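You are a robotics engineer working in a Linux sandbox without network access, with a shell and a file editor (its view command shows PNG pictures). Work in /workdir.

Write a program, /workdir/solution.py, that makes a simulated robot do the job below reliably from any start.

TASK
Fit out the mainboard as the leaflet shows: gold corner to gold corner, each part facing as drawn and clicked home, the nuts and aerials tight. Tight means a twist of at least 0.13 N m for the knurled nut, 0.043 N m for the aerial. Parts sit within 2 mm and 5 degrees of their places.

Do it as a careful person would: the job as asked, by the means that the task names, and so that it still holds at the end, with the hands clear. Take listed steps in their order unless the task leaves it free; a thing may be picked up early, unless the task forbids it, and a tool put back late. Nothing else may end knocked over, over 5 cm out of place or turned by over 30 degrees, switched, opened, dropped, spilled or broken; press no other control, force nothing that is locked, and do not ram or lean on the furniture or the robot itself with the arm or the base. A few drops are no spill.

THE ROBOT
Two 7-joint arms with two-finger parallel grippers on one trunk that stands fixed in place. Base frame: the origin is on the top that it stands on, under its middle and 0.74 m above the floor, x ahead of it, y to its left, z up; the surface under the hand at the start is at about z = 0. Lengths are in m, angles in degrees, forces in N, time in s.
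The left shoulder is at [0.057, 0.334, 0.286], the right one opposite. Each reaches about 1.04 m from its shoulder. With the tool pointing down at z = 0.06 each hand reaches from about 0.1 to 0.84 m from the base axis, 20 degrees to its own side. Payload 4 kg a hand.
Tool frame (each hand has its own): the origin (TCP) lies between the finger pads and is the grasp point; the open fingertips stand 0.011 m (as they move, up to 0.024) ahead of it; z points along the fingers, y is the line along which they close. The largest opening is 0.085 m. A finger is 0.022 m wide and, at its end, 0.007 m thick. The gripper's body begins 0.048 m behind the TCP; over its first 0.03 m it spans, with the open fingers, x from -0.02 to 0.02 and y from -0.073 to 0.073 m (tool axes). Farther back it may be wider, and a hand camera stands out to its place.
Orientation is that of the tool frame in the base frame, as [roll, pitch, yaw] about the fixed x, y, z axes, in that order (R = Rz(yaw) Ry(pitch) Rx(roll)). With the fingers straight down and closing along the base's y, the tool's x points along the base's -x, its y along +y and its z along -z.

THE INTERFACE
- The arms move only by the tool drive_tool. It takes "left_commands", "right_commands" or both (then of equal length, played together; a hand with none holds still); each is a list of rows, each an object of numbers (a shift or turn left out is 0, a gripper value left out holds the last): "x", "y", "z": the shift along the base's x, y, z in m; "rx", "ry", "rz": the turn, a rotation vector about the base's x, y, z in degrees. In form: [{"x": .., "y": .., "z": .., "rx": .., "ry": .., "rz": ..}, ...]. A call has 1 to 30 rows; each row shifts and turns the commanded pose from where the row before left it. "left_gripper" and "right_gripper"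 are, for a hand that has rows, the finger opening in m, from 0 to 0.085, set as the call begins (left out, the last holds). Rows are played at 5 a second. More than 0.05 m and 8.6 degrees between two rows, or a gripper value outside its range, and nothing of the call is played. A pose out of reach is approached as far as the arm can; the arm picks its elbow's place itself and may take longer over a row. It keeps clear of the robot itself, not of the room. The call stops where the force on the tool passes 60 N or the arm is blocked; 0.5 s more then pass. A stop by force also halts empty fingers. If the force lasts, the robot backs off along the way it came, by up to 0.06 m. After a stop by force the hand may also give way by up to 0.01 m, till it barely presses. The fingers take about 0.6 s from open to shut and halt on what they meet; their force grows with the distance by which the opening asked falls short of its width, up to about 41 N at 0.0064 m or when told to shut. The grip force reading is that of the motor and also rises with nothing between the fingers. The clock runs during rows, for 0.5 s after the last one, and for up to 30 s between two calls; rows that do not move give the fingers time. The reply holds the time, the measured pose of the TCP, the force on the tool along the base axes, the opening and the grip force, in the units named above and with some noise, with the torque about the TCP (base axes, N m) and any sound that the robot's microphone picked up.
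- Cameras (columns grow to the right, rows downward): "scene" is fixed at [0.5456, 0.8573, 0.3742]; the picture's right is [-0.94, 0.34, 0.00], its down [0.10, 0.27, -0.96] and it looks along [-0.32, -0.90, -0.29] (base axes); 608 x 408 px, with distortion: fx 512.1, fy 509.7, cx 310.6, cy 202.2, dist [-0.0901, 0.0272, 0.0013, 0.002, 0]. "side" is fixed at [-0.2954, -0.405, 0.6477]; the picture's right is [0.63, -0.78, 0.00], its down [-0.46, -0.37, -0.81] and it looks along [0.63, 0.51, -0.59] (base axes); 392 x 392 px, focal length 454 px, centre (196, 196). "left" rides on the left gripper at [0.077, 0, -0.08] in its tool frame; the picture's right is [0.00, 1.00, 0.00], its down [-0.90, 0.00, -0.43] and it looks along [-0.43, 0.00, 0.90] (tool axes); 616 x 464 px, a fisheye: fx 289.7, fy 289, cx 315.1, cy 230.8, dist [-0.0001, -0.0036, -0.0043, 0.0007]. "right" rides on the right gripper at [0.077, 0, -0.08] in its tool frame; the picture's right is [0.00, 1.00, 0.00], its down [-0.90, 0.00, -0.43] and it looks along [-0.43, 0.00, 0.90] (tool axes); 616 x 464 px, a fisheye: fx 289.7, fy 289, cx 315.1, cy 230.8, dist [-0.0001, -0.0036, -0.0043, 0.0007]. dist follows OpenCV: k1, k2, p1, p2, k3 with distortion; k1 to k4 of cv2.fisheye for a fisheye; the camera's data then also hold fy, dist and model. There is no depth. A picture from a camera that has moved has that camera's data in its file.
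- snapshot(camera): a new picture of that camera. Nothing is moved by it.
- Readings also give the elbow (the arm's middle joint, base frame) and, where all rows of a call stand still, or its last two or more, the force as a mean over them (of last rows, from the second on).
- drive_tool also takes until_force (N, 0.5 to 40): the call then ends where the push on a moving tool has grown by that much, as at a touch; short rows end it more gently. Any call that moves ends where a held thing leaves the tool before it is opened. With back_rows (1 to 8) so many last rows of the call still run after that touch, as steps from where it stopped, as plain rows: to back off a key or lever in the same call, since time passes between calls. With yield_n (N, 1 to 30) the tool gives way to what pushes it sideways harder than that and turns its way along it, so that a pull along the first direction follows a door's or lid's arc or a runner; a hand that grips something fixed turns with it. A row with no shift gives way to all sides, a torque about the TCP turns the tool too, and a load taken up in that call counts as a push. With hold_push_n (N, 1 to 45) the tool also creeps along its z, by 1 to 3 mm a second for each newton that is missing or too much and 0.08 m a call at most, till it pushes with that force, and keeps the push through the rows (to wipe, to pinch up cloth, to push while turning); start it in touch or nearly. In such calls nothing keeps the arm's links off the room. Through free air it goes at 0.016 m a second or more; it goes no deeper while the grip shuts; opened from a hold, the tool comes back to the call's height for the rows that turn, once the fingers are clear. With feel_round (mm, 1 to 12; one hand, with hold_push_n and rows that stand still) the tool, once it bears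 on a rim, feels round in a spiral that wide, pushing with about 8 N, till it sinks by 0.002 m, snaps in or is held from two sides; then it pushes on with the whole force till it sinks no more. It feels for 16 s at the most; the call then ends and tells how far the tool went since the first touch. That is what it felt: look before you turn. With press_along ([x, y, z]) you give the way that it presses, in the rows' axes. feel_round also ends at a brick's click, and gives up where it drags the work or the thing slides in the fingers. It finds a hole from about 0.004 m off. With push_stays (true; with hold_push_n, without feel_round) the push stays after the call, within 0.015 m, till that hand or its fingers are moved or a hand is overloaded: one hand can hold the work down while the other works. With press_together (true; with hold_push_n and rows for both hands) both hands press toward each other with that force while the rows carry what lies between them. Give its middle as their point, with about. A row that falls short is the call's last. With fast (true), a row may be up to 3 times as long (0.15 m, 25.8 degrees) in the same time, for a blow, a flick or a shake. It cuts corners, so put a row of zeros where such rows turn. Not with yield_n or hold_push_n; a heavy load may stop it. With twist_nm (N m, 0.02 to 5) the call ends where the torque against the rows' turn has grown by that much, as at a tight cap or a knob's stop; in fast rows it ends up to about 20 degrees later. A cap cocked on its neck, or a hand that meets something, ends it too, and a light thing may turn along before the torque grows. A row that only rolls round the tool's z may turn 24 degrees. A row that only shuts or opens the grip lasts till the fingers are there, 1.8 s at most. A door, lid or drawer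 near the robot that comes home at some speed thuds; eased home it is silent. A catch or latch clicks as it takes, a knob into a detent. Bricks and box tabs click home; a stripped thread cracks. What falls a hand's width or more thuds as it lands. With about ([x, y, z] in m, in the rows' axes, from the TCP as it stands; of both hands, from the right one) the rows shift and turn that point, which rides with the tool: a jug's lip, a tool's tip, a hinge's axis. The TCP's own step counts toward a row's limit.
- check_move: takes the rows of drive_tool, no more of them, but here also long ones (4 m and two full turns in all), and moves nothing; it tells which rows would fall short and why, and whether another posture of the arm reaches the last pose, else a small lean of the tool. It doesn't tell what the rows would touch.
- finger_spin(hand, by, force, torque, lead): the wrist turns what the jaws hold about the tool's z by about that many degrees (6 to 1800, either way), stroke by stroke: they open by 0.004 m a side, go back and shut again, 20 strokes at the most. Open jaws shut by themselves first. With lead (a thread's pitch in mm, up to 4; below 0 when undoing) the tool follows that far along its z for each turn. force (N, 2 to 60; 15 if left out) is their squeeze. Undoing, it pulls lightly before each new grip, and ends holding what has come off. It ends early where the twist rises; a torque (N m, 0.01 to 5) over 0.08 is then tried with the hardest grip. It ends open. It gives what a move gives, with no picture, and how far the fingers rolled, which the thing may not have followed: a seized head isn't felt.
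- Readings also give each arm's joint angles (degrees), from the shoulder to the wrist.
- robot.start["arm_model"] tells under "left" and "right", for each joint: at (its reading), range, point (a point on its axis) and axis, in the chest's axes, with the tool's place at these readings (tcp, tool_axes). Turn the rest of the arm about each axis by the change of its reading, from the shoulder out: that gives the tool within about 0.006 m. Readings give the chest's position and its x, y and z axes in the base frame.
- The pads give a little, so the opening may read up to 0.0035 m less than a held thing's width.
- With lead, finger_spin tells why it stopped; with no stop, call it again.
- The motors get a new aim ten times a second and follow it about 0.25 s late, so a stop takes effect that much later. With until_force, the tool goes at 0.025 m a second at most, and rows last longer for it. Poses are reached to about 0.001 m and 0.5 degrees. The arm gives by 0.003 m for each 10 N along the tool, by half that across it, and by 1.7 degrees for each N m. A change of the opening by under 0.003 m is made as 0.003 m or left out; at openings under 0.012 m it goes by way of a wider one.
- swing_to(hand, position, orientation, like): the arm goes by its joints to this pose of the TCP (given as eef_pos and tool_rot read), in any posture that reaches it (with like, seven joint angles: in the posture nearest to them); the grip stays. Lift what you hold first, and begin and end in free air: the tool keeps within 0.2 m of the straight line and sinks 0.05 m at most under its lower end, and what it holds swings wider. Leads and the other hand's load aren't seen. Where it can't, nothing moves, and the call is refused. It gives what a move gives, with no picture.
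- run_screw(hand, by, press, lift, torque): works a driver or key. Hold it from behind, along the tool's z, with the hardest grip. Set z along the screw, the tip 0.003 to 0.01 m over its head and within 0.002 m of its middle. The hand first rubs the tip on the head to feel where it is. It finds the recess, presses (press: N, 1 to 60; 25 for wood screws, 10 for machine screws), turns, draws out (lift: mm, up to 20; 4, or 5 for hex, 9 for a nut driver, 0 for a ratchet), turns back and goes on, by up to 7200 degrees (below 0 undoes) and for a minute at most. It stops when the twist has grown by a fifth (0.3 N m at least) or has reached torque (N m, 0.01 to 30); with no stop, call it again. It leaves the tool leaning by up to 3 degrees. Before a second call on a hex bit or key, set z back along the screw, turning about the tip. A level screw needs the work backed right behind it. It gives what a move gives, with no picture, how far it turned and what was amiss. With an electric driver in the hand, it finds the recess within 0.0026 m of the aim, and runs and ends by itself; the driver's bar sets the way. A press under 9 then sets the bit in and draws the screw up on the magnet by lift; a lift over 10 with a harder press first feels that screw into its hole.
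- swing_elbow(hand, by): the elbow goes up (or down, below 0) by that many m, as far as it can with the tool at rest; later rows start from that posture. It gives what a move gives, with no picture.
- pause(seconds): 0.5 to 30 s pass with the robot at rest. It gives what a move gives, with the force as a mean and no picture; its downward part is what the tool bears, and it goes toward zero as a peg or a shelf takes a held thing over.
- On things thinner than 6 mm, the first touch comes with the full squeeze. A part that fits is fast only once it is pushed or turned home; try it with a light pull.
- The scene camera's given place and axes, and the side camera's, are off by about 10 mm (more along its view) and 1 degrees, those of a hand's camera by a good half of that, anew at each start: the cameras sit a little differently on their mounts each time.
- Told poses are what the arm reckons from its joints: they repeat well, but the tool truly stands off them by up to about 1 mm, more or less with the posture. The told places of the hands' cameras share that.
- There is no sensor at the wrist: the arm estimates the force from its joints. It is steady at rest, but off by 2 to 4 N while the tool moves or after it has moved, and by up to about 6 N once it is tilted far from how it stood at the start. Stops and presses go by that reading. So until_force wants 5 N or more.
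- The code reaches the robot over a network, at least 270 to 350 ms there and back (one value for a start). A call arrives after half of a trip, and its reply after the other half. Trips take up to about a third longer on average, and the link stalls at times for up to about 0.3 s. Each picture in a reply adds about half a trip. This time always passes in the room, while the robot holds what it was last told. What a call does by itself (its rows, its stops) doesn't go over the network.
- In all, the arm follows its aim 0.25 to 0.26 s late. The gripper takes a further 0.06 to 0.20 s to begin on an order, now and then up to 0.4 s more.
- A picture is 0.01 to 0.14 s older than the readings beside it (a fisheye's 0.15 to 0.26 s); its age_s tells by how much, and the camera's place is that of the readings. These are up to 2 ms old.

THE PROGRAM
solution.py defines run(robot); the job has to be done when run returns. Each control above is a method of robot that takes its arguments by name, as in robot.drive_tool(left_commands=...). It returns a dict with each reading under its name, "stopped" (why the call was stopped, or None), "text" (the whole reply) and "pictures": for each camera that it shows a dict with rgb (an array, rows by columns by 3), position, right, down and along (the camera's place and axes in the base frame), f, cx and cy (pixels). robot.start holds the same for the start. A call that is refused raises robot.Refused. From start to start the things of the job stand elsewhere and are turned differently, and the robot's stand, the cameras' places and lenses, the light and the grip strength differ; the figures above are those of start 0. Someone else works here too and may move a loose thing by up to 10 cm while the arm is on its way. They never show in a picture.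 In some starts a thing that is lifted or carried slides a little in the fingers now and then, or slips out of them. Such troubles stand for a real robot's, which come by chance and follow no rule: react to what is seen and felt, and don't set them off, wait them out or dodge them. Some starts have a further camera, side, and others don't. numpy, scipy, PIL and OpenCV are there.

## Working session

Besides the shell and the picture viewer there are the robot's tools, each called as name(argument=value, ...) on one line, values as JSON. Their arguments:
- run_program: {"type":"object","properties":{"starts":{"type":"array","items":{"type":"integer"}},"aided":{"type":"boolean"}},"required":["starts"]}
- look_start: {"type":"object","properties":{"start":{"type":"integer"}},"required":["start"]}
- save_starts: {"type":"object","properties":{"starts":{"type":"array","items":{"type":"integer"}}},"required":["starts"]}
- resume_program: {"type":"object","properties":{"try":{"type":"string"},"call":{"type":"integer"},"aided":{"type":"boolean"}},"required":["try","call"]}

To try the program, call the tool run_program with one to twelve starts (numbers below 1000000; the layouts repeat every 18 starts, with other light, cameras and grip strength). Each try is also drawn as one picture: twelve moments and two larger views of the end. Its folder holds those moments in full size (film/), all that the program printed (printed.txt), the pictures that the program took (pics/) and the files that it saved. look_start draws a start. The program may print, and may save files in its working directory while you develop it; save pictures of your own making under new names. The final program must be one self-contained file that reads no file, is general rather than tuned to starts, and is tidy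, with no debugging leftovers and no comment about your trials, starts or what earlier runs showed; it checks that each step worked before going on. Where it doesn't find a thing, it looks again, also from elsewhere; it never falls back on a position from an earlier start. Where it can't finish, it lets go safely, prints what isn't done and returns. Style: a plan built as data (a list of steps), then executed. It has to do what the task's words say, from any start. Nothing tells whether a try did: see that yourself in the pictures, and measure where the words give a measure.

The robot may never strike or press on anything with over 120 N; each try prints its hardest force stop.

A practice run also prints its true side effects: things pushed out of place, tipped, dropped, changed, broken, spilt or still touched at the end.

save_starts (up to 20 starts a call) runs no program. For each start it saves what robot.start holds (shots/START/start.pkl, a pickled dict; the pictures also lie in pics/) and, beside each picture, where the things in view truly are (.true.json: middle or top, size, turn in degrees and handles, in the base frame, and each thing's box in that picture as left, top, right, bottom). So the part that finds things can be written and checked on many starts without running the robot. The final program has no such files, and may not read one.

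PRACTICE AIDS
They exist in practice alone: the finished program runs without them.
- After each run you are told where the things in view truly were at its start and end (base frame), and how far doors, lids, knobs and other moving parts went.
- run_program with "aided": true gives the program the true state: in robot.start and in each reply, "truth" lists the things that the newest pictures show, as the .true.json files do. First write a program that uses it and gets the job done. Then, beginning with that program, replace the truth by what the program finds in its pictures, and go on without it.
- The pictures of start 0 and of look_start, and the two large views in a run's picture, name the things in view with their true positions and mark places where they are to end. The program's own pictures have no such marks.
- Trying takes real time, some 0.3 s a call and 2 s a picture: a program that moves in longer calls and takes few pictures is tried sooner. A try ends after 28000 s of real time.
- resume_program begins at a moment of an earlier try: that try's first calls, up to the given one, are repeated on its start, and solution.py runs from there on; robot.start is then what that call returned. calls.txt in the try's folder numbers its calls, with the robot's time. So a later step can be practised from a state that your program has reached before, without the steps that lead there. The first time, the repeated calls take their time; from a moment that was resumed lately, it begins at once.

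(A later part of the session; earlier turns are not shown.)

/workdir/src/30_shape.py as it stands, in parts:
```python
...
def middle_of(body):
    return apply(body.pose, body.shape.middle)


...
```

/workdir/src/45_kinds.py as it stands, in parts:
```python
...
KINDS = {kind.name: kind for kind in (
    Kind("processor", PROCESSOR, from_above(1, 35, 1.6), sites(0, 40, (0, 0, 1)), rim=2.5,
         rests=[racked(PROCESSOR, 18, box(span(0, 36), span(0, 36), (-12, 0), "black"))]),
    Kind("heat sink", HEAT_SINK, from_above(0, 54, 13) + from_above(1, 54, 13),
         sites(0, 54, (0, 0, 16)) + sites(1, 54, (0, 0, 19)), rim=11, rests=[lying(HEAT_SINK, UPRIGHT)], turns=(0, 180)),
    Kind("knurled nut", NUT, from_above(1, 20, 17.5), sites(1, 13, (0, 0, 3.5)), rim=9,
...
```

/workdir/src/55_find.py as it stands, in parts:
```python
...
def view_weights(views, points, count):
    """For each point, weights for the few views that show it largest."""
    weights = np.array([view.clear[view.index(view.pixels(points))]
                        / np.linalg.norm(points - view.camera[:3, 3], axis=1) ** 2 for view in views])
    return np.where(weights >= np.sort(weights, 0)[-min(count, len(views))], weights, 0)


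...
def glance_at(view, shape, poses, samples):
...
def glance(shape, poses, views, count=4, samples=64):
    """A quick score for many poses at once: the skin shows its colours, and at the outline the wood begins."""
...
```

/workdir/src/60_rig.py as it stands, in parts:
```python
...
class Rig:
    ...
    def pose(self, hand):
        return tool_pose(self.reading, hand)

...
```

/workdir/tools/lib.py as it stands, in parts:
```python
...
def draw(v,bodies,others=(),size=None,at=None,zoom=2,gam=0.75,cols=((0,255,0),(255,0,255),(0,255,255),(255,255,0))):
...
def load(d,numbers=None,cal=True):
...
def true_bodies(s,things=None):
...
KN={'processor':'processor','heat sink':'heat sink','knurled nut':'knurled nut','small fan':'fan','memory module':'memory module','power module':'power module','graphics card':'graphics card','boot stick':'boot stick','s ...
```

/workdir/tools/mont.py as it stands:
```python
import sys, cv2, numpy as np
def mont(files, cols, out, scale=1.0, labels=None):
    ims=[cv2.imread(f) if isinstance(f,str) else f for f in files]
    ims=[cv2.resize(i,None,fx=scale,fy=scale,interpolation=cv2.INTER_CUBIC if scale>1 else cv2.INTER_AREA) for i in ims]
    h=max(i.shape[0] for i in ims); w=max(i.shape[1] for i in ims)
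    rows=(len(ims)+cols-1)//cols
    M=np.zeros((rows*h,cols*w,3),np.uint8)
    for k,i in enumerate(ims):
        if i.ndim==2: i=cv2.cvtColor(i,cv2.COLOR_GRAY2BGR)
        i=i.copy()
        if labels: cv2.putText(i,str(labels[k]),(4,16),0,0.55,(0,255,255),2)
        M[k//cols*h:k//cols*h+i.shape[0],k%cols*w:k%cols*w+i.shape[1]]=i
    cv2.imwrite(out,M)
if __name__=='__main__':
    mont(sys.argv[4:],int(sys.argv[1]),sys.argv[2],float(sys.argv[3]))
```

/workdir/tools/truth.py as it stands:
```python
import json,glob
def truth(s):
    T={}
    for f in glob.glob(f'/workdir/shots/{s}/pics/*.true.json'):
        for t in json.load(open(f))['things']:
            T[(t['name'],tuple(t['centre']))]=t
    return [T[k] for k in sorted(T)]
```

run_program(starts=[54,55,57,64], aided=true)

```text
start 54: the program ran to its end; ended at 516 s after 248 calls; force stops 0; side effects: none; picture: runs/021_start54/film.png
truly, at the start (base frame, m): mainboard test stand middle [0.195, 0.044, 0.021], turned -91.0 degrees; processor middle [0.468, 0.019, 0.021], turned -90.0 degrees; heat sink middle [0.372, -0.003, 0.019], turned 158.0 degrees; memory module middle [0.293, 0.274, 0.023], turned -90.0 degrees; memory module middle [0.293, 0.316, 0.023], turned -90.0 degrees; graphics card middle [0.462, 0.123, 0.04], turned -90.0 degrees; power module middle [0.383, 0.178, 0.005], turned 85.0 degrees; solid-state drive middle [0.273, 0.36, 0.056], turned -90.0 degrees; boot stick middle [0.359, 0.358, 0.027], turned -90.0 degrees; small fan middle [0.459, -0.171, 0.008], turned 109.0 degrees; knurled nut middle [0.04, -0.084, 0.01], turned 131.0 degrees; aerial middle [0.443, 0.32, 0.041], turned -90.0 degrees; knurled nut middle [0.221, -0.162, 0.01], turned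 42.0 degrees; aerial middle [0.418, 0.364, 0.041], turned -90.0 degrees; torn diaphragm middle [0.328, -0.258, 0.007], turned -90.0 degrees; valve plate middle [0.338, -0.345, 0.01], turned -90.0 degrees
truly, at the end (base frame, m): mainboard test stand middle [0.195, 0.044, 0.021], turned -91.0 degrees; processor middle [0.468, 0.019, 0.021], turned -90.0 degrees; heat sink middle [0.372, -0.003, 0.019], turned 158.0 degrees; memory module middle [0.293, 0.274, 0.023], turned -90.0 degrees; memory module middle [0.293, 0.316, 0.023], turned -90.0 degrees; graphics card middle [0.462, 0.123, 0.04], turned -90.0 degrees; power module middle [0.383, 0.178, 0.005], turned 85.0 degrees; solid-state drive middle [0.273, 0.36, 0.056], turned -90.0 degrees; boot stick middle [0.359, 0.358, 0.027], turned -90.0 degrees; small fan middle [0.459, -0.171, 0.008], turned 109.0 degrees; knurled nut middle [0.04, -0.084, 0.01], turned 131.0 degrees; aerial middle [0.443, 0.32, 0.041], turned -90.0 degrees; knurled nut middle [0.221, -0.162, 0.01], turned 42.0 degrees; aerial middle [0.418, 0.364, 0.041], turned -90.0 degrees; new diaphragm middle [0.238, -0.265, 0.007], turned -90.0 degrees; pump head middle [0.248, -0.345, 0.009], turned -90.0 degrees
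no graphics card
no drive

start 55: the program ran to its end; ended at 476 s after 222 calls; force stops 0; side effects: none; picture: runs/021_start55/film.png
truly, at the start (base frame, m): mainboard test stand middle [0.254, -0.07, 0.021], turned 19.0 degrees; processor middle [0.468, -0.131, 0.021], turned -90.0 degrees; heat sink middle [0.203, -0.264, 0.019], turned -93.0 degrees; memory module middle [0.293, 0.124, 0.023], turned -90.0 degrees; memory module middle [0.293, 0.166, 0.023], turned -90.0 degrees; graphics card middle [0.462, -0.027, 0.04], turned -90.0 degrees; power module middle [0.482, 0.242, 0.009], turned 90.0 degrees; solid-state drive middle [0.273, 0.21, 0.056], turned -90.0 degrees; boot stick middle [0.359, 0.208, 0.027], turned -90.0 degrees; small fan middle [0.465, -0.193, 0.008], turned -23.0 degrees; knurled nut middle [0.457, -0.303, 0.01], turned 119.0 degrees; aerial middle [0.443, 0.17, 0.041], turned -90.0 degrees; knurled nut middle [0.401, -0.308, 0.01], turned -97.0 degrees; aerial middle [0.418, 0.214, 0.041], turned -90.0 degrees; mainboard leaflet middle [0.622, -0.06, 0.133], turned -90.0 degrees; torn diaphragm middle [0.328, -0.408, 0.007], turned -90.0 degrees
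truly, at the end (base frame, m): mainboard test stand middle [0.254, -0.07, 0.021], turned 19.0 degrees; processor middle [0.468, -0.131, 0.021], turned -90.0 degrees; heat sink middle [0.203, -0.264, 0.019], turned -93.0 degrees; memory module middle [0.293, 0.124, 0.023], turned -90.0 degrees; memory module middle [0.293, 0.166, 0.023], turned -90.0 degrees; graphics card middle [0.462, -0.027, 0.04], turned -90.0 degrees; power module middle [0.482, 0.242, 0.009], turned 90.0 degrees; solid-state drive middle [0.273, 0.21, 0.056], turned -90.0 degrees; boot stick middle [0.359, 0.208, 0.027], turned -90.0 degrees; small fan middle [0.465, -0.193, 0.008], turned -23.0 degrees; knurled nut middle [0.457, -0.303, 0.01], turned 119.0 degrees; aerial middle [0.443, 0.17, 0.041], turned -90.0 degrees; knurled nut middle [0.401, -0.308, 0.01], turned -97.0 degrees; aerial middle [0.418, 0.214, 0.041], turned -90.0 degrees; torn diaphragm middle [0.328, -0.408, 0.007], turned -90.0 degrees; new diaphragm middle [0.238, -0.415, 0.007], turned -90.0 degrees
no graphics card

start 57: the program crashed; ended at 274 s after 145 calls; force stops 0; side effects: none; picture: runs/021_start57/film.png
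truly, at the start (base frame, m): mainboard test stand middle [0.303, -0.059, 0.021], turned -91.0 degrees; processor middle [0.47, -0.133, 0.021], turned -95.0 degrees; heat sink middle [0.087, -0.155, 0.019], turned 169.0 degrees; memory module middle [0.293, 0.124, 0.023], turned -90.0 degrees; memory module middle [0.293, 0.166, 0.023], turned -90.0 degrees; graphics card middle [0.462, -0.027, 0.04], turned -90.0 degrees; power module middle [0.344, 0.267, 0.005], turned -107.0 degrees; solid-state drive middle [0.273, 0.21, 0.056], turned -90.0 degrees; boot stick middle [0.359, 0.208, 0.027], turned -90.0 degrees; small fan middle [0.283, -0.252, 0.008], turned 71.0 degrees; knurled nut middle [0.442, -0.216, 0.01], turned 119.0 degrees; aerial middle [0.443, 0.17, 0.041], turned -90.0 degrees; knurled nut middle [0.159, -0.007, 0.01], turned -84.0 degrees; aerial middle [0.418, 0.214, 0.041], turned -90.0 degrees; mainboard leaflet middle [0.622, -0.059, 0.133], turned -89.0 degrees; timer knob middle [0.298, 0.327, 0.007], turned -90.0 degrees
truly, at the end (base frame, m): mainboard test stand middle [0.303, -0.059, 0.021], turned -91.0 degrees; processor middle [0.47, -0.133, 0.021], turned -95.0 degrees; heat sink middle [0.087, -0.155, 0.019], turned 169.0 degrees; memory module middle [0.293, 0.124, 0.023], turned -90.0 degrees; memory module middle [0.293, 0.166, 0.023], turned -90.0 degrees; graphics card middle [0.462, -0.027, 0.04], turned -90.0 degrees; power module middle [0.344, 0.267, 0.005], turned -107.0 degrees; solid-state drive middle [0.273, 0.21, 0.056], turned -90.0 degrees; boot stick middle [0.359, 0.208, 0.027], turned -90.0 degrees; small fan middle [0.283, -0.252, 0.008], turned 71.0 degrees; knurled nut middle [0.442, -0.216, 0.01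], turned 119.0 degrees; aerial middle [0.443, 0.17, 0.041], turned -90.0 degrees; knurled nut middle [0.159, -0.007, 0.01], turned -84.0 degrees; aerial middle [0.418, 0.214, 0.041], turned -90.0 degrees; transformer middle [0.363, 0.487, 0.019], turned -90.0 degrees; relay middle [0.298, 0.497, 0.01], turned -90.0 degrees
Traceback (most recent call last):
  File "solution.py", line 1209, in run
    if not b.find(KINDS[name]): print('no',name)
           ~~~~~~^^^^^^^^^^^^^
  File "solution.py", line 1151, in find
    views = [self.look_at(point)]
             ~~~~~~~~~~~~^^^^^^^
  File "solution.py", line 1138, in look_at
    raise Trouble("no hand can look there")
<run_path>.Trouble: no hand can look there

start 64: the program crashed; ended at 192 s after 97 calls; force stops 0; side effects: none; picture: runs/021_start64/film.png
truly, at the start (base frame, m): mainboard test stand middle [0.229, -0.055, 0.021], turned -112.0 degrees; processor middle [0.468, -0.131, 0.021], turned -90.0 degrees; heat sink middle [0.224, -0.288, 0.019], turned -120.0 degrees; memory module middle [0.293, 0.124, 0.023], turned -90.0 degrees; memory module middle [0.293, 0.166, 0.023], turned -90.0 degrees; graphics card middle [0.462, -0.027, 0.04], turned -90.0 degrees; power module middle [0.138, 0.202, 0.005], turned -13.0 degrees; solid-state drive middle [0.273, 0.21, 0.056], turned -90.0 degrees; boot stick middle [0.359, 0.208, 0.027], turned -90.0 degrees; small fan middle [0.443, -0.256, 0.008], turned 128.0 degrees; knurled nut middle [0.35, -0.351, 0.01], turned -139.0 degrees; aerial middle [0.443, 0.17, 0.041], turned -90.0 degrees; knurled nut middle [0.354, -0.264, 0.01], turned -163.0 degrees; aerial middle [0.418, 0.214, 0.041], turned -90.0 degrees; mainboard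 leaflet middle [0.614, -0.058, 0.133], turned -89.0 degrees; torn diaphragm middle [0.328, -0.408, 0.007], turned -90.0 degrees
truly, at the end (base frame, m): mainboard test stand middle [0.229, -0.055, 0.021], turned -112.0 degrees; processor middle [0.468, -0.131, 0.021], turned -90.0 degrees; heat sink middle [0.224, -0.288, 0.019], turned -120.0 degrees; memory module middle [0.293, 0.124, 0.023], turned -90.0 degrees; memory module middle [0.293, 0.166, 0.023], turned -90.0 degrees; graphics card middle [0.462, -0.027, 0.04], turned -90.0 degrees; power module middle [0.138, 0.202, 0.005], turned -13.0 degrees; solid-state drive middle [0.273, 0.21, 0.056], turned -90.0 degrees; boot stick middle [0.359, 0.208, 0.027], turned -90.0 degrees; small fan middle [0.443, -0.256, 0.008], turned 128.0 degrees; knurled nut middle [0.35, -0.351, 0.01], turned -139.0 degrees; aerial middle [0.443, 0.17, 0.041], turned -90.0 degrees; knurled nut middle [0.354, -0.264, 0.01], turned -163.0 degrees; aerial middle [0.418, 0.214, 0.041], turned -90.0 degrees; transformer middle [0.363, 0.487, 0.019], turned -90.0 degrees; relay middle [0.298, 0.497, 0.01], turned -90.0 degrees
Traceback (most recent call last):
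  File "solution.py", line 1209, in run
    if not b.find(KINDS[name]): print('no',name)
           ~~~~~~^^^^^^^^^^^^^
  File "solution.py", line 1151, in find
    views = [self.look_at(point)]
             ~~~~~~~~~~~~^^^^^^^
  File "solution.py", line 1133, in look_at
    self.rig.clear_way(hand)
    ~~~~~~~~~~~~~~~~~~^^^^^^
  File "solution.py", line 987, in clear_way
    self.park(OTHER[hand])
    ~~~~~~~~~^^^^^^^^^^^^^
  File "solution.py", line 983, in park
    self.travel(hand, PARKED[hand], 0.30)
    ~~~~~~~~~~~^^^^^^^^^^^^^^^^^^^^^^^^^^
  File "solution.py", line 979, in travel
    raise Trouble(f"the {hand} arm fell short by {distance / MM:.0f} mm and {angle:.0f} degrees")
<run_path>.Trouble: the right arm fell short by 504 mm and 97 degrees
```

```bash
cd /workdir; for s in 54 55 57 64; do echo == $s; grep -E "FIND|board" runs/021_start$s/log.txt | cut -c1-150; done; tail -12 runs/021_start64/log.txt | cut -c1-330
```

```text
== 54
board [0.2  0.04 0.  ] -91.12933219404144 [{'name': 'mainboard test stand', 'centre': [0.195, 0.044, 0.021], 'size': [0.27, 0.19, 0.043], 'yaw': -91.0
FIND graphics card v[16, 17] guess 0.44 close 0.42 o0.46 c0.47 at [462. 123.  40.] err [ 0.1  0.3 -0.4] yaw -0 tilt 1/0
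FIND graphics card v[18, 19] guess 0.21 close 0.18 o0.05 c0.33 at [438.  71.  39.] err [-24.3 -52.2  -1. ] yaw 143 tilt 1/0
FIND graphics card v[20, 21] guess 0.18 close 0.12 o0.03 c0.19 at [  69. -101.   41.] err [-393.5 -223.7    0.7] yaw -122 tilt 3/0
FIND graphics card v[22, 23] guess 0.16 close 0.15 o0.02 c0.23 at [332. 113.  43.] err [-130.1  -10.3    3.5] yaw -53 tilt 4/0
FIND graphics card v[24, 25] guess 0.15 close 0.12 o0.04 c0.19 at [ 93. 150.  38.] err [-368.6   27.3   -2.4] yaw -173 tilt 6/0
FIND memory module v[26, 27] guess 0.57 close 0.52 o0.47 c0.65 at [293. 273.  24.] err [-0.4 -0.7  0.7] yaw 0 tilt 2/2
FIND memory module v[28, 29] guess 0.46 close 0.52 o0.45 c0.65 at [293. 316.  22.] err [-0.4 -0.4 -0.7] yaw 0 tilt 2/2
FIND drive v[30, 31] guess 0.38 close 0.28 o0.13 c0.42 at [ 275. -348.   57.] err [   2.1 -708.2    0.9] yaw 90 tilt 6/0
FIND drive v[32, 33] guess 0.35 close 0.34 o0.09 c0.66 at [374. -11.  55.] err [ 101.4 -371.4   -1.4] yaw -135 tilt 7/0
FIND drive v[34, 35] guess 0.34 close 0.30 o0.10 c0.60 at [373.  -4.  50.] err [  99.6 -363.7   -5.6] yaw 138 tilt 2/0
FIND drive v[36, 37] guess 0.33 close 0.37 o0.20 c0.76 at [ 486. -314.   55.] err [ 212.9 -674.    -0.9] yaw -90 tilt 3/0
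FIND drive v[38, 39] guess 0.33 close 0.25 o0.12 c0.34 at [362. 535.  57.] err [ 88.6 174.6   1.1] yaw 92 tilt 1/0
FIND aerial v[40, 41] guess 0.46 close 0.50 o0.46 c0.59 at [418. 364.  41.] err [-0.4 -0.3  0.3] yaw -26 tilt 1/0
FIND aerial v[42, 43] guess 0.47 close 0.50 o0.46 c0.60 at [443. 320.  41.] err [-0.5 -0.1 -0.1] yaw -145 tilt 1/0
FIND boot stick v[44, 45] guess 0.48 close 0.56 o0.43 c0.75 at [358. 358.  27.] err [-0.7  0.  -0.2] yaw 178 tilt 2/2
FIND processor v[46, 47] guess 0.46 close 0.53 o0.50 c0.58 at [468.  19.  21.] err [-0.4  0.  -0.2] yaw 1 tilt 4/0
FIND fan v[48, 49] guess 0.74 close 0.74 o0.72 c0.80 at [ 459. -171.    7.] err [-0.2 -0.5 -1. ] yaw 180 tilt 1/0
FIND heat sink v[50, 51] guess 0.66 close 0.61 o0.52 c0.86 at [371.  -2.  19.] err [-0.8  0.5  0.2] yaw 0 tilt 1/0
FIND power module v[52, 53] guess 0.61 close 0.66 o0.56 c0.80 at [383. 178.   5.] err [-0.2  0.3  0.1] yaw -50 tilt 89/90
FIND knurled nut v[54, 55] guess 0.50 close 0.51 o0.35 c0.79 at [ 221. -161.   11.] err [-0.3  0.6  0.8] yaw 31 tilt 93/90
FIND knurled nut v[56, 57] guess 0.47 close 0.48 o0.31 c0.78 at [ 40. -83.  10.] err [-0.5  0.8  0.3] yaw -65 tilt 91/90
== 55
board [ 0.25 -0.07  0.  ] 18.852379133811066 [{'name': 'mainboard test stand', 'centre': [0.254, -0.07, 0.021], 'size': [0.27, 0.19, 0.043], 'yaw': 19
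FIND graphics card v[16, 17] guess 0.41 close 0.42 o0.23 c0.72 at [460. -26.  39.] err [-1.7  0.6 -0.6] yaw 179 tilt 2/0
FIND graphics card v[18, 19] guess 0.16 close 0.15 o0.02 c0.23 at [ 350. -317.   40.] err [-111.7 -289.8    0.2] yaw 62 tilt 1/0
FIND graphics card v[20, 21] guess 0.13 close 0.18 o0.05 c0.23 at [ 306. -283.   41.] err [-155.7 -256.1    1.1] yaw 62 tilt 1/0
FIND graphics card v[22, 23] guess 0.13 close 0.19 o0.06 c0.23 at [ 326. -216.   41.] err [-135.9 -189.4    1.3] yaw 15 tilt 1/0
FIND graphics card v[24, 25] guess 0.13 close 0.15 o0.03 c0.22 at [218. 100.  38.] err [-244.2  126.9   -1.5] yaw -100 tilt 2/0
FIND memory module v[26, 27] guess 0.58 close 0.47 o0.46 c0.52 at [292. 124.  23.] err [-0.5 -0.4 -0.2] yaw 0 tilt 2/2
FIND memory module v[28, 29] guess 0.53 close 0.48 o0.47 c0.52 at [292. 166.  23.] err [-0.5 -0.4 -0.5] yaw 0 tilt 2/2
FIND drive v[30, 31] guess 0.53 close 0.49 o0.51 c0.55 at [272. 211.  55.] err [-0.6  0.7 -0.7] yaw -0 tilt 0/0
FIND aerial v[32, 33] guess 0.47 close 0.48 o0.46 c0.57 at [442. 171.  40.] err [-0.6  1.  -0.6] yaw -126 tilt 1/0
FIND aerial v[34, 35] guess 0.45 close 0.48 o0.46 c0.57 at [417. 215.  41.] err [-0.5  0.5  0.3] yaw 76 tilt 1/0
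FIND boot stick v[36, 37] guess 0.49 close 0.54 o0.44 c0.72 at [358. 209.  26.] err [-1.   0.6 -0.5] yaw 178 tilt 1/2
FIND processor v[38, 39] guess 0.48 close 0.55 o0.48 c0.67 at [ 468. -130.   20.] err [ 0.4  1.  -1. ] yaw -0 tilt 3/0
FIND fan v[40, 41] guess 0.69 close 0.72 o0.69 c0.79 at [ 465. -192.    7.] err [ 0.4  0.7 -1.4] yaw -179 tilt 1/0
FIND heat sink v[42, 43] guess 0.66 close 0.67 o0.51 c0.89 at [ 204. -263.   21.] err [0.7 0.7 1.9] yaw 180 tilt 2/0
FIND power module v[44, 45] guess 0.54 close 0.61 o0.47 c0.76 at [481. 243.   8.] err [-0.5  0.7 -0.5] yaw 174 tilt 93/101
FIND knurled nut v[46, 47] guess 0.50 close 0.47 o0.22 c0.76 at [ 456. -299.   16.] err [-0.8  3.9  6.3] yaw -180 tilt 86/90
FIND knurled nut v[48, 49] guess 0.46 close 0.49 o0.29 c0.75 at [ 400. -312.   17.] err [-0.8 -3.9  6.7] yaw -109 tilt 89/90
== 57
board [ 0.3  -0.06  0.  ] -90.74927318209775 [{'name': 'mainboard test stand', 'centre': [0.303, -0.059, 0.021], 'size': [0.27, 0.19, 0.043], 'yaw': -
FIND graphics card v[16, 17] guess 0.45 close 0.45 o0.42 c0.54 at [462. -25.  39.] err [ 0.4  2.  -1.3] yaw 0 tilt 2/0
FIND memory module v[18, 19] guess 0.60 close 0.48 o0.49 c0.55 at [292. 125.  20.] err [-0.7  0.9 -2.6] yaw 0 tilt 3/2
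FIND memory module v[20, 21] guess 0.55 close 0.51 o0.50 c0.58 at [292. 167.  21.] err [-1.   0.7 -1.9] yaw 0 tilt 3/2
FIND drive v[22, 23] guess 0.39 close 0.34 o0.21 c0.51 at [529. 524.  57.] err [256.2 313.6   1.1] yaw 90 tilt 13/0
FIND drive v[24, 25] guess 0.38 close 0.41 o0.21 c0.77 at [566. 483.  53.] err [293.1 273.4  -2.6] yaw -2 tilt 5/0
FIND drive v[26, 27] guess 0.34 close 0.23 o0.09 c0.43 at [249. 557.  54.] err [-24.4 346.9  -2.2] yaw 172 tilt 8/0
FIND drive v[28, 29] guess 0.32 close 0.42 o0.22 c0.73 at [ 515. -425.   57.] err [ 242.3 -634.9    1.4] yaw -179 tilt 2/0
== 64
board [ 0.23 -0.06  0.  ] -111.52870558963879 [{'name': 'mainboard test stand', 'centre': [0.229, -0.055, 0.021], 'size': [0.27, 0.19, 0.043], 'yaw': 
FIND graphics card v[16, 17] guess 0.39 close 0.42 o0.39 c0.58 at [461. -27.  40.] err [-1.1  0.4  0.1] yaw 0 tilt 1/0
FIND memory module v[18, 19] guess 0.60 close 0.47 o0.49 c0.64 at [292. 123.  23.] err [-1.3 -0.9 -0. ] yaw 0 tilt 3/2
FIND memory module v[20, 21] guess 0.50 close 0.47 o0.49 c0.63 at [292. 165.  22.] err [-1.5 -1.  -0.6] yaw 0 tilt 3/2
    156 drive r n30  p[261.  122.2 185.6] q[ -93  -36 -140   86  -24   66  137] Fz0.4 w85.3 
    157 drive r n1  p[261.4 121.8 160.4] q[ -93  -38 -141   88  -26   63  138] Fz-0.3 w85.3 
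  look 19 right
FIND memory module v[18, 19] guess 0.60 close 0.47 o0.49 c0.64 at [292. 123.  23.] err [-1.3 -0.9 -0. ] yaw 0 tilt 3/2
    173 drive r n30  p[317.7 151.7 184.8] q[-87 -59 -99  74 -58  91 -51] Fz-1.3 w85.3 
    174 drive r n1  p[317.4 151.6 159.5] q[ -86  -61 -100   76  -60   89  -50] Fz0.0 w85.3 
  look 20 right
    183 drive r n30  p[263.4 165.6 185.1] q[ -93  -42 -139   77  -27   71  135] Fz-0.3 w85.3 
    184 drive r n1  p[263.7 165.1 159.5] q[ -93  -43 -139   79  -29   68  136] Fz-0.6 w85.3 
  look 21 right
FIND memory module v[20, 21] guess 0.50 close 0.47 o0.49 c0.63 at [292. 165.  22.] err [-1.5 -1.  -0.6] yaw 0 tilt 3/2
    192 drive r n23  p[274.1 -58.  318.1] q[-128   -5 -176   99    0   75  175] Fz-1.7 w85.3 right hand out of reach, approached as far as the arm can: row 10 (row 10: joint 3, 7 at its end (1 is at the shoulder); short by 0.019 m and 4.0 degrees)
```

```bash
cd /workdir; grep -E " drive r" runs/021_start64/log.txt | cut -c1-100 | tail -24; echo;  grep -E " drive l" runs/021_start55/log.txt | cut -c1-100 | tail -42
```

```text
    7 drive r n30  p[ 300.3 -561.   360.7] q[-77   5 -36  93   3  84   1] Fz0.0 w85.3 
    70 drive r n1 {'right_gripper': 0.085} p[ 300.4 -560.9  360.7] q[-77   5 -36  93   3  84   1] Fz
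    74 drive r n8  p[ 429.5 -361.   250.6] q[-46  20 -54 103  17  66 -13] Fz-1.5 w85.3 
    79 drive r n7  p[ 261.1 -248.9  249.8] q[-46 -14 -53 124 -12  66  25] Fz-0.6 w85.3 
    84 drive r n8  p[449.5 -79.2 249.7] q[ -2  36 -59  86  31  76   0] Fz0.8 w85.3 
    91 drive r n19  p[ 271.3 -499.6  249.8] q[-63   0 -24 118   0  62 -31] Fz0.5 w85.3 
    100 drive r n13  p[224.1 -52.8 185.5] q[ -67  -29 -102  117  -32   61  -41] Fz0.7 w85.3 
    105 drive r n12  p[278.3 -29.2 177.3] q[-103  -39 -129   93  -28   83   13] Fz-2.1 w85.3 
    111 drive r n13  p[171.2 -60.5 173.3] q[ -49  -17 -124  127    9   42   -1] Fz-0.1 w85.3 
    116 drive r n12  p[242.8 -64.5 185.4] q[ -88  -17 -130  118  -16   53  104] Fz-0.5 w85.3 
    125 drive r n8  p[436.2 -11.7 159.9] q[-118  -38 -139   89  -27   63  135] Fz0.6 w85.3 
    134 drive r n30  p[461.5 -53.6 209.7] q[-107  -57  -90   85  -57   93  -61] Fz-0.6 w85.3 
    136 drive r n4  p[463.3 -56.3 159.9] q[-108  -63  -90   89  -62   90  -73] Fz0.3 w85.3 
    147 drive r n12  p[318.  108.5 159.3] q[-85 -59 -97  85 -59  86 -43] Fz-1.1 w85.3 
    156 drive r n30  p[261.  122.2 185.6] q[ -93  -36 -140   86  -24   66  137] Fz0.4 w85.3 
    157 drive r n1  p[261.4 121.8 160.4] q[ -93  -38 -141   88  -26   63  138] Fz-0.3 w85.3 
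    173 drive r n30  p[317.7 151.7 184.8] q[-87 -59 -99  74 -58  91 -51] Fz-1.3 w85.3 
    174 drive r n1  p[317.4 151.6 159.5] q[ -86  -61 -100   76  -60   89  -50] Fz0.0 w85.3 
    183 drive r n30  p[263.4 165.6 185.1] q[ -93  -42 -139   77  -27   71  135] Fz-0.3 w85.3 
    184 drive r n1  p[263.7 165.1 159.5] q[ -93  -43 -139   79  -29   68  136] Fz-0.6 w85.3 
    192 drive r n23  p[274.1 -58.  318.1] q[-128   -5 -176   99    0   75  175] Fz-1.7 w85.3 right h

    8 drive l n1 {'left_gripper': 0.085} p[449.7  96.6 301.5] q[ 11  24 -30  81  12  78 139] Fz0.1 w
    14 drive l n25  p[429.  360.9 251.2] q[  1  12   8 104  -2  64   7] Fz3.3 w85.1 
    19 drive l n7  p[259.5 250.8 249.1] q[ 14  -9  -7 126  -1  63   5] Fz0.6 w85.1 
    24 drive l n8  p[450.   79.2 249.8] q[ 23  25 -14  86   6  70  22] Fz1.1 w85.1 
    31 drive l n19  p[269.5 499.7 249.5] q[-14  -2  24 120   1  62 -32] Fz1.3 w85.1 
    46 drive l n29  p[261.4 -65.5 197.8] q[ 43  28 -29  96  15  60  69] Fz3.1 w85.1 
    51 drive l n12  p[ 255.1 -125.   190.5] q[ 65  46 -11  64  13  91  13] Fz1.7 w85.1 
    57 drive l n12  p[ 205.5 -113.1  186.9] q[ 83  37   2  81  14  76 -46] Fz0.0 w85.1 
    63 drive l n12  p[243.8 -74.4 198.3] q[ 74  25  12  96  -6  60 -75] Fz4.2 w85.1 
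    70 drive l n19  p[300.8 559.9 359.1] q[ 63 -24  80  96  24  89 -25] Fz-0.7 w85.1 
    141 drive l n24  p[448.4 -51.  160.4] q[ 61  41  31  79 -22  66  92] Fz0.5 w85.1 
    150 drive l n25  p[299.7 559.9 360.2] q[ 59 -10  93  95  10  84  -7] Fz-1.0 w85.1 
    275 drive l n11  p[298.3 196.4 174.4] q[ 64   7  38 129  -6  46   9] Fz2.6 w85.1 
    282 drive l n18  p[246.1 196.4 175.1] q[ 73   0  38 135   0  45 115] Fz0.9 w85.1 
    291 drive l n22  p[472.7 171.2 161.3] q[ 59  38  60 101 -36  63  13] Fz1.1 w85.1 
    299 drive l n20  p[427.9 145.9 161.1] q[ 50  26  32 106 -17  53 110] Fz0.7 w85.1 
    307 drive l n20  p[446.9 214.6 160.5] q[ 58  33  62 109 -34  59  18] Fz-0.7 w85.1 
    315 drive l n20  p[402.4 189.8 161.6] q[ 48  21  34 114 -15  49 114] Fz0.4 w85.1 
    323 drive l n6  p[342.2 182.6 159.7] q[ 55  15  34 123 -12  45 106] Fz0.6 w85.1 
    332 drive l n27  p[372.1 234.9 160.1] q[ 68  24  67 122 -29  52 -43] Fz2.1 w85.1 
    344 drive l n30  p[431.1 -95.1 209.8] q[ 53  39   9  68  -6  73 112] Fz-0.6 w85.1 
    346 drive l n5  p[ 437.7 -131.   159.8] q[ 52  46   4  64  -2  70 131] Fz-0.9 w85.1 
    355 drive l n30  p[309.4 511.9 354.6] q[ 19  -3  54 100   2  82  10] Fz2.6 w85.1 
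    356 drive l n3  p[299.8 561.5 358.4] q[12  3 60 96 -2 83  8] Fz-0.6 w85.1 
    406 drive l n30  p[ 190.  -172.7  224.5] q[ 71  32  -7  78   4  70 108] Fz1.8 w85.1 
    408 drive l n5  p[ 178.4 -248.5  161.2] q[ 72  46 -13  65  10  70 125] Fz1.7 w85.1 
    422 drive l n27  p[507.3 227.9 159.5] q[ 35  32  34  98 -20  57  36] Fz1.0 w85.1 
    430 drive l n20  p[479.9 272.2 160.3] q[ 50  38  66 105 -39  63 -60] Fz0.6 w85.1 
    440 drive l n13  p[299.6 560.6 359.7] q[18  3 66 95 -2 84  9] Fz-0.8 w85.1 
```

```bash
cd /workdir; cat > tmp/r2.py <<'E'
exec(open('/workdir/tools/lib.py').read())
ims=[]
for s,ns,name in ((54,(16,17),'graphics card'),(55,(16,17),'graphics card'),(55,(46,47,48,49),'knurled nut')):
    d=f'runs/021_start{s}'; V=load(d,ns)
    for v in V:
        bs=[b for n,b in true_bodies(s,v.truth) if KN[n]==name]
        b=min(bs,key=lambda b:np.linalg.norm(middle_of(b[0])[:2]-v.tool[:2,3]))[0]
        sz=220 if 'card' in name else 90
        ims.append(draw(v,[],size=sz,at=middle_of(b),zoom=400/sz))
mont(ims,4,'tmp/m.png')
E
python3 tmp/r2.py
```

```text
(no output)
```

View /workdir/tmp/m.png

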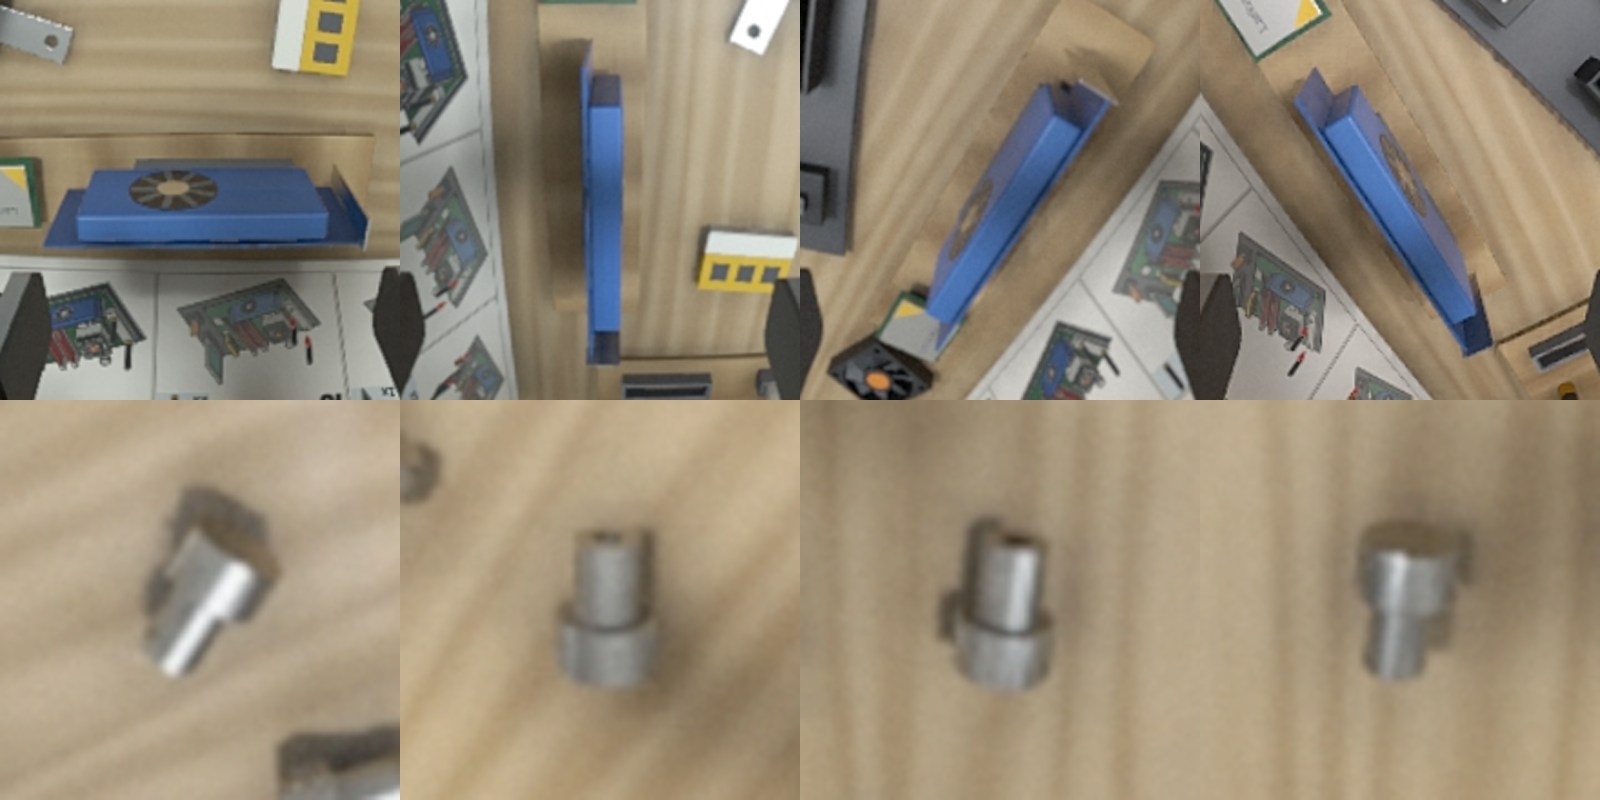

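```bash
cd /workdir; cat > tmp/r3.py <<'E'
exec(open('/workdir/tools/lib.py').read())
ims=[]
for s in (54,57,55):
    d=f'runs/021_start{s}'; V=load(d,range(16)); K=KINDS['drive']
    b=[b for n,b in true_bodies(s) if KN[n]=='drive'][0][0]; m=middle_of(b)
    w=view_weights(V,m[None],6)[:,0]; S=K.rests[0].shape
    print(s,glance(S,b.pose[None],V),[(int(i),round(float(w[i])),round(float(glance_at(V[i],S,b.pose[None],64)[0]),2)) for i in np.flatnonzero(w)])
    for i in np.argsort(-w)[:6]: ims.append(draw(V[i],[],size=150,at=m,zoom=250/150))
mont(ims,6,'tmp/m.png')
E
python3 tmp/r3.py
```

```text
54 [0.43] [(0, 7, 0.44), (1, 10, 0.5), (2, 4, 0.46), (3, 8, 0.45), (6, 4, 0.28), (12, 6, 0.34)]
57 [0.38] [(1, 13, 0.37), (2, 6, 0.5), (4, 7, 0.31), (7, 8, 0.52), (12, 7, 0.35), (13, 9, 0.34)]
55 [0.4] [(1, 12, 0.45), (2, 6, 0.48), (4, 6, 0.25), (6, 5, 0.3), (7, 8, 0.4), (12, 7, 0.51)]
```

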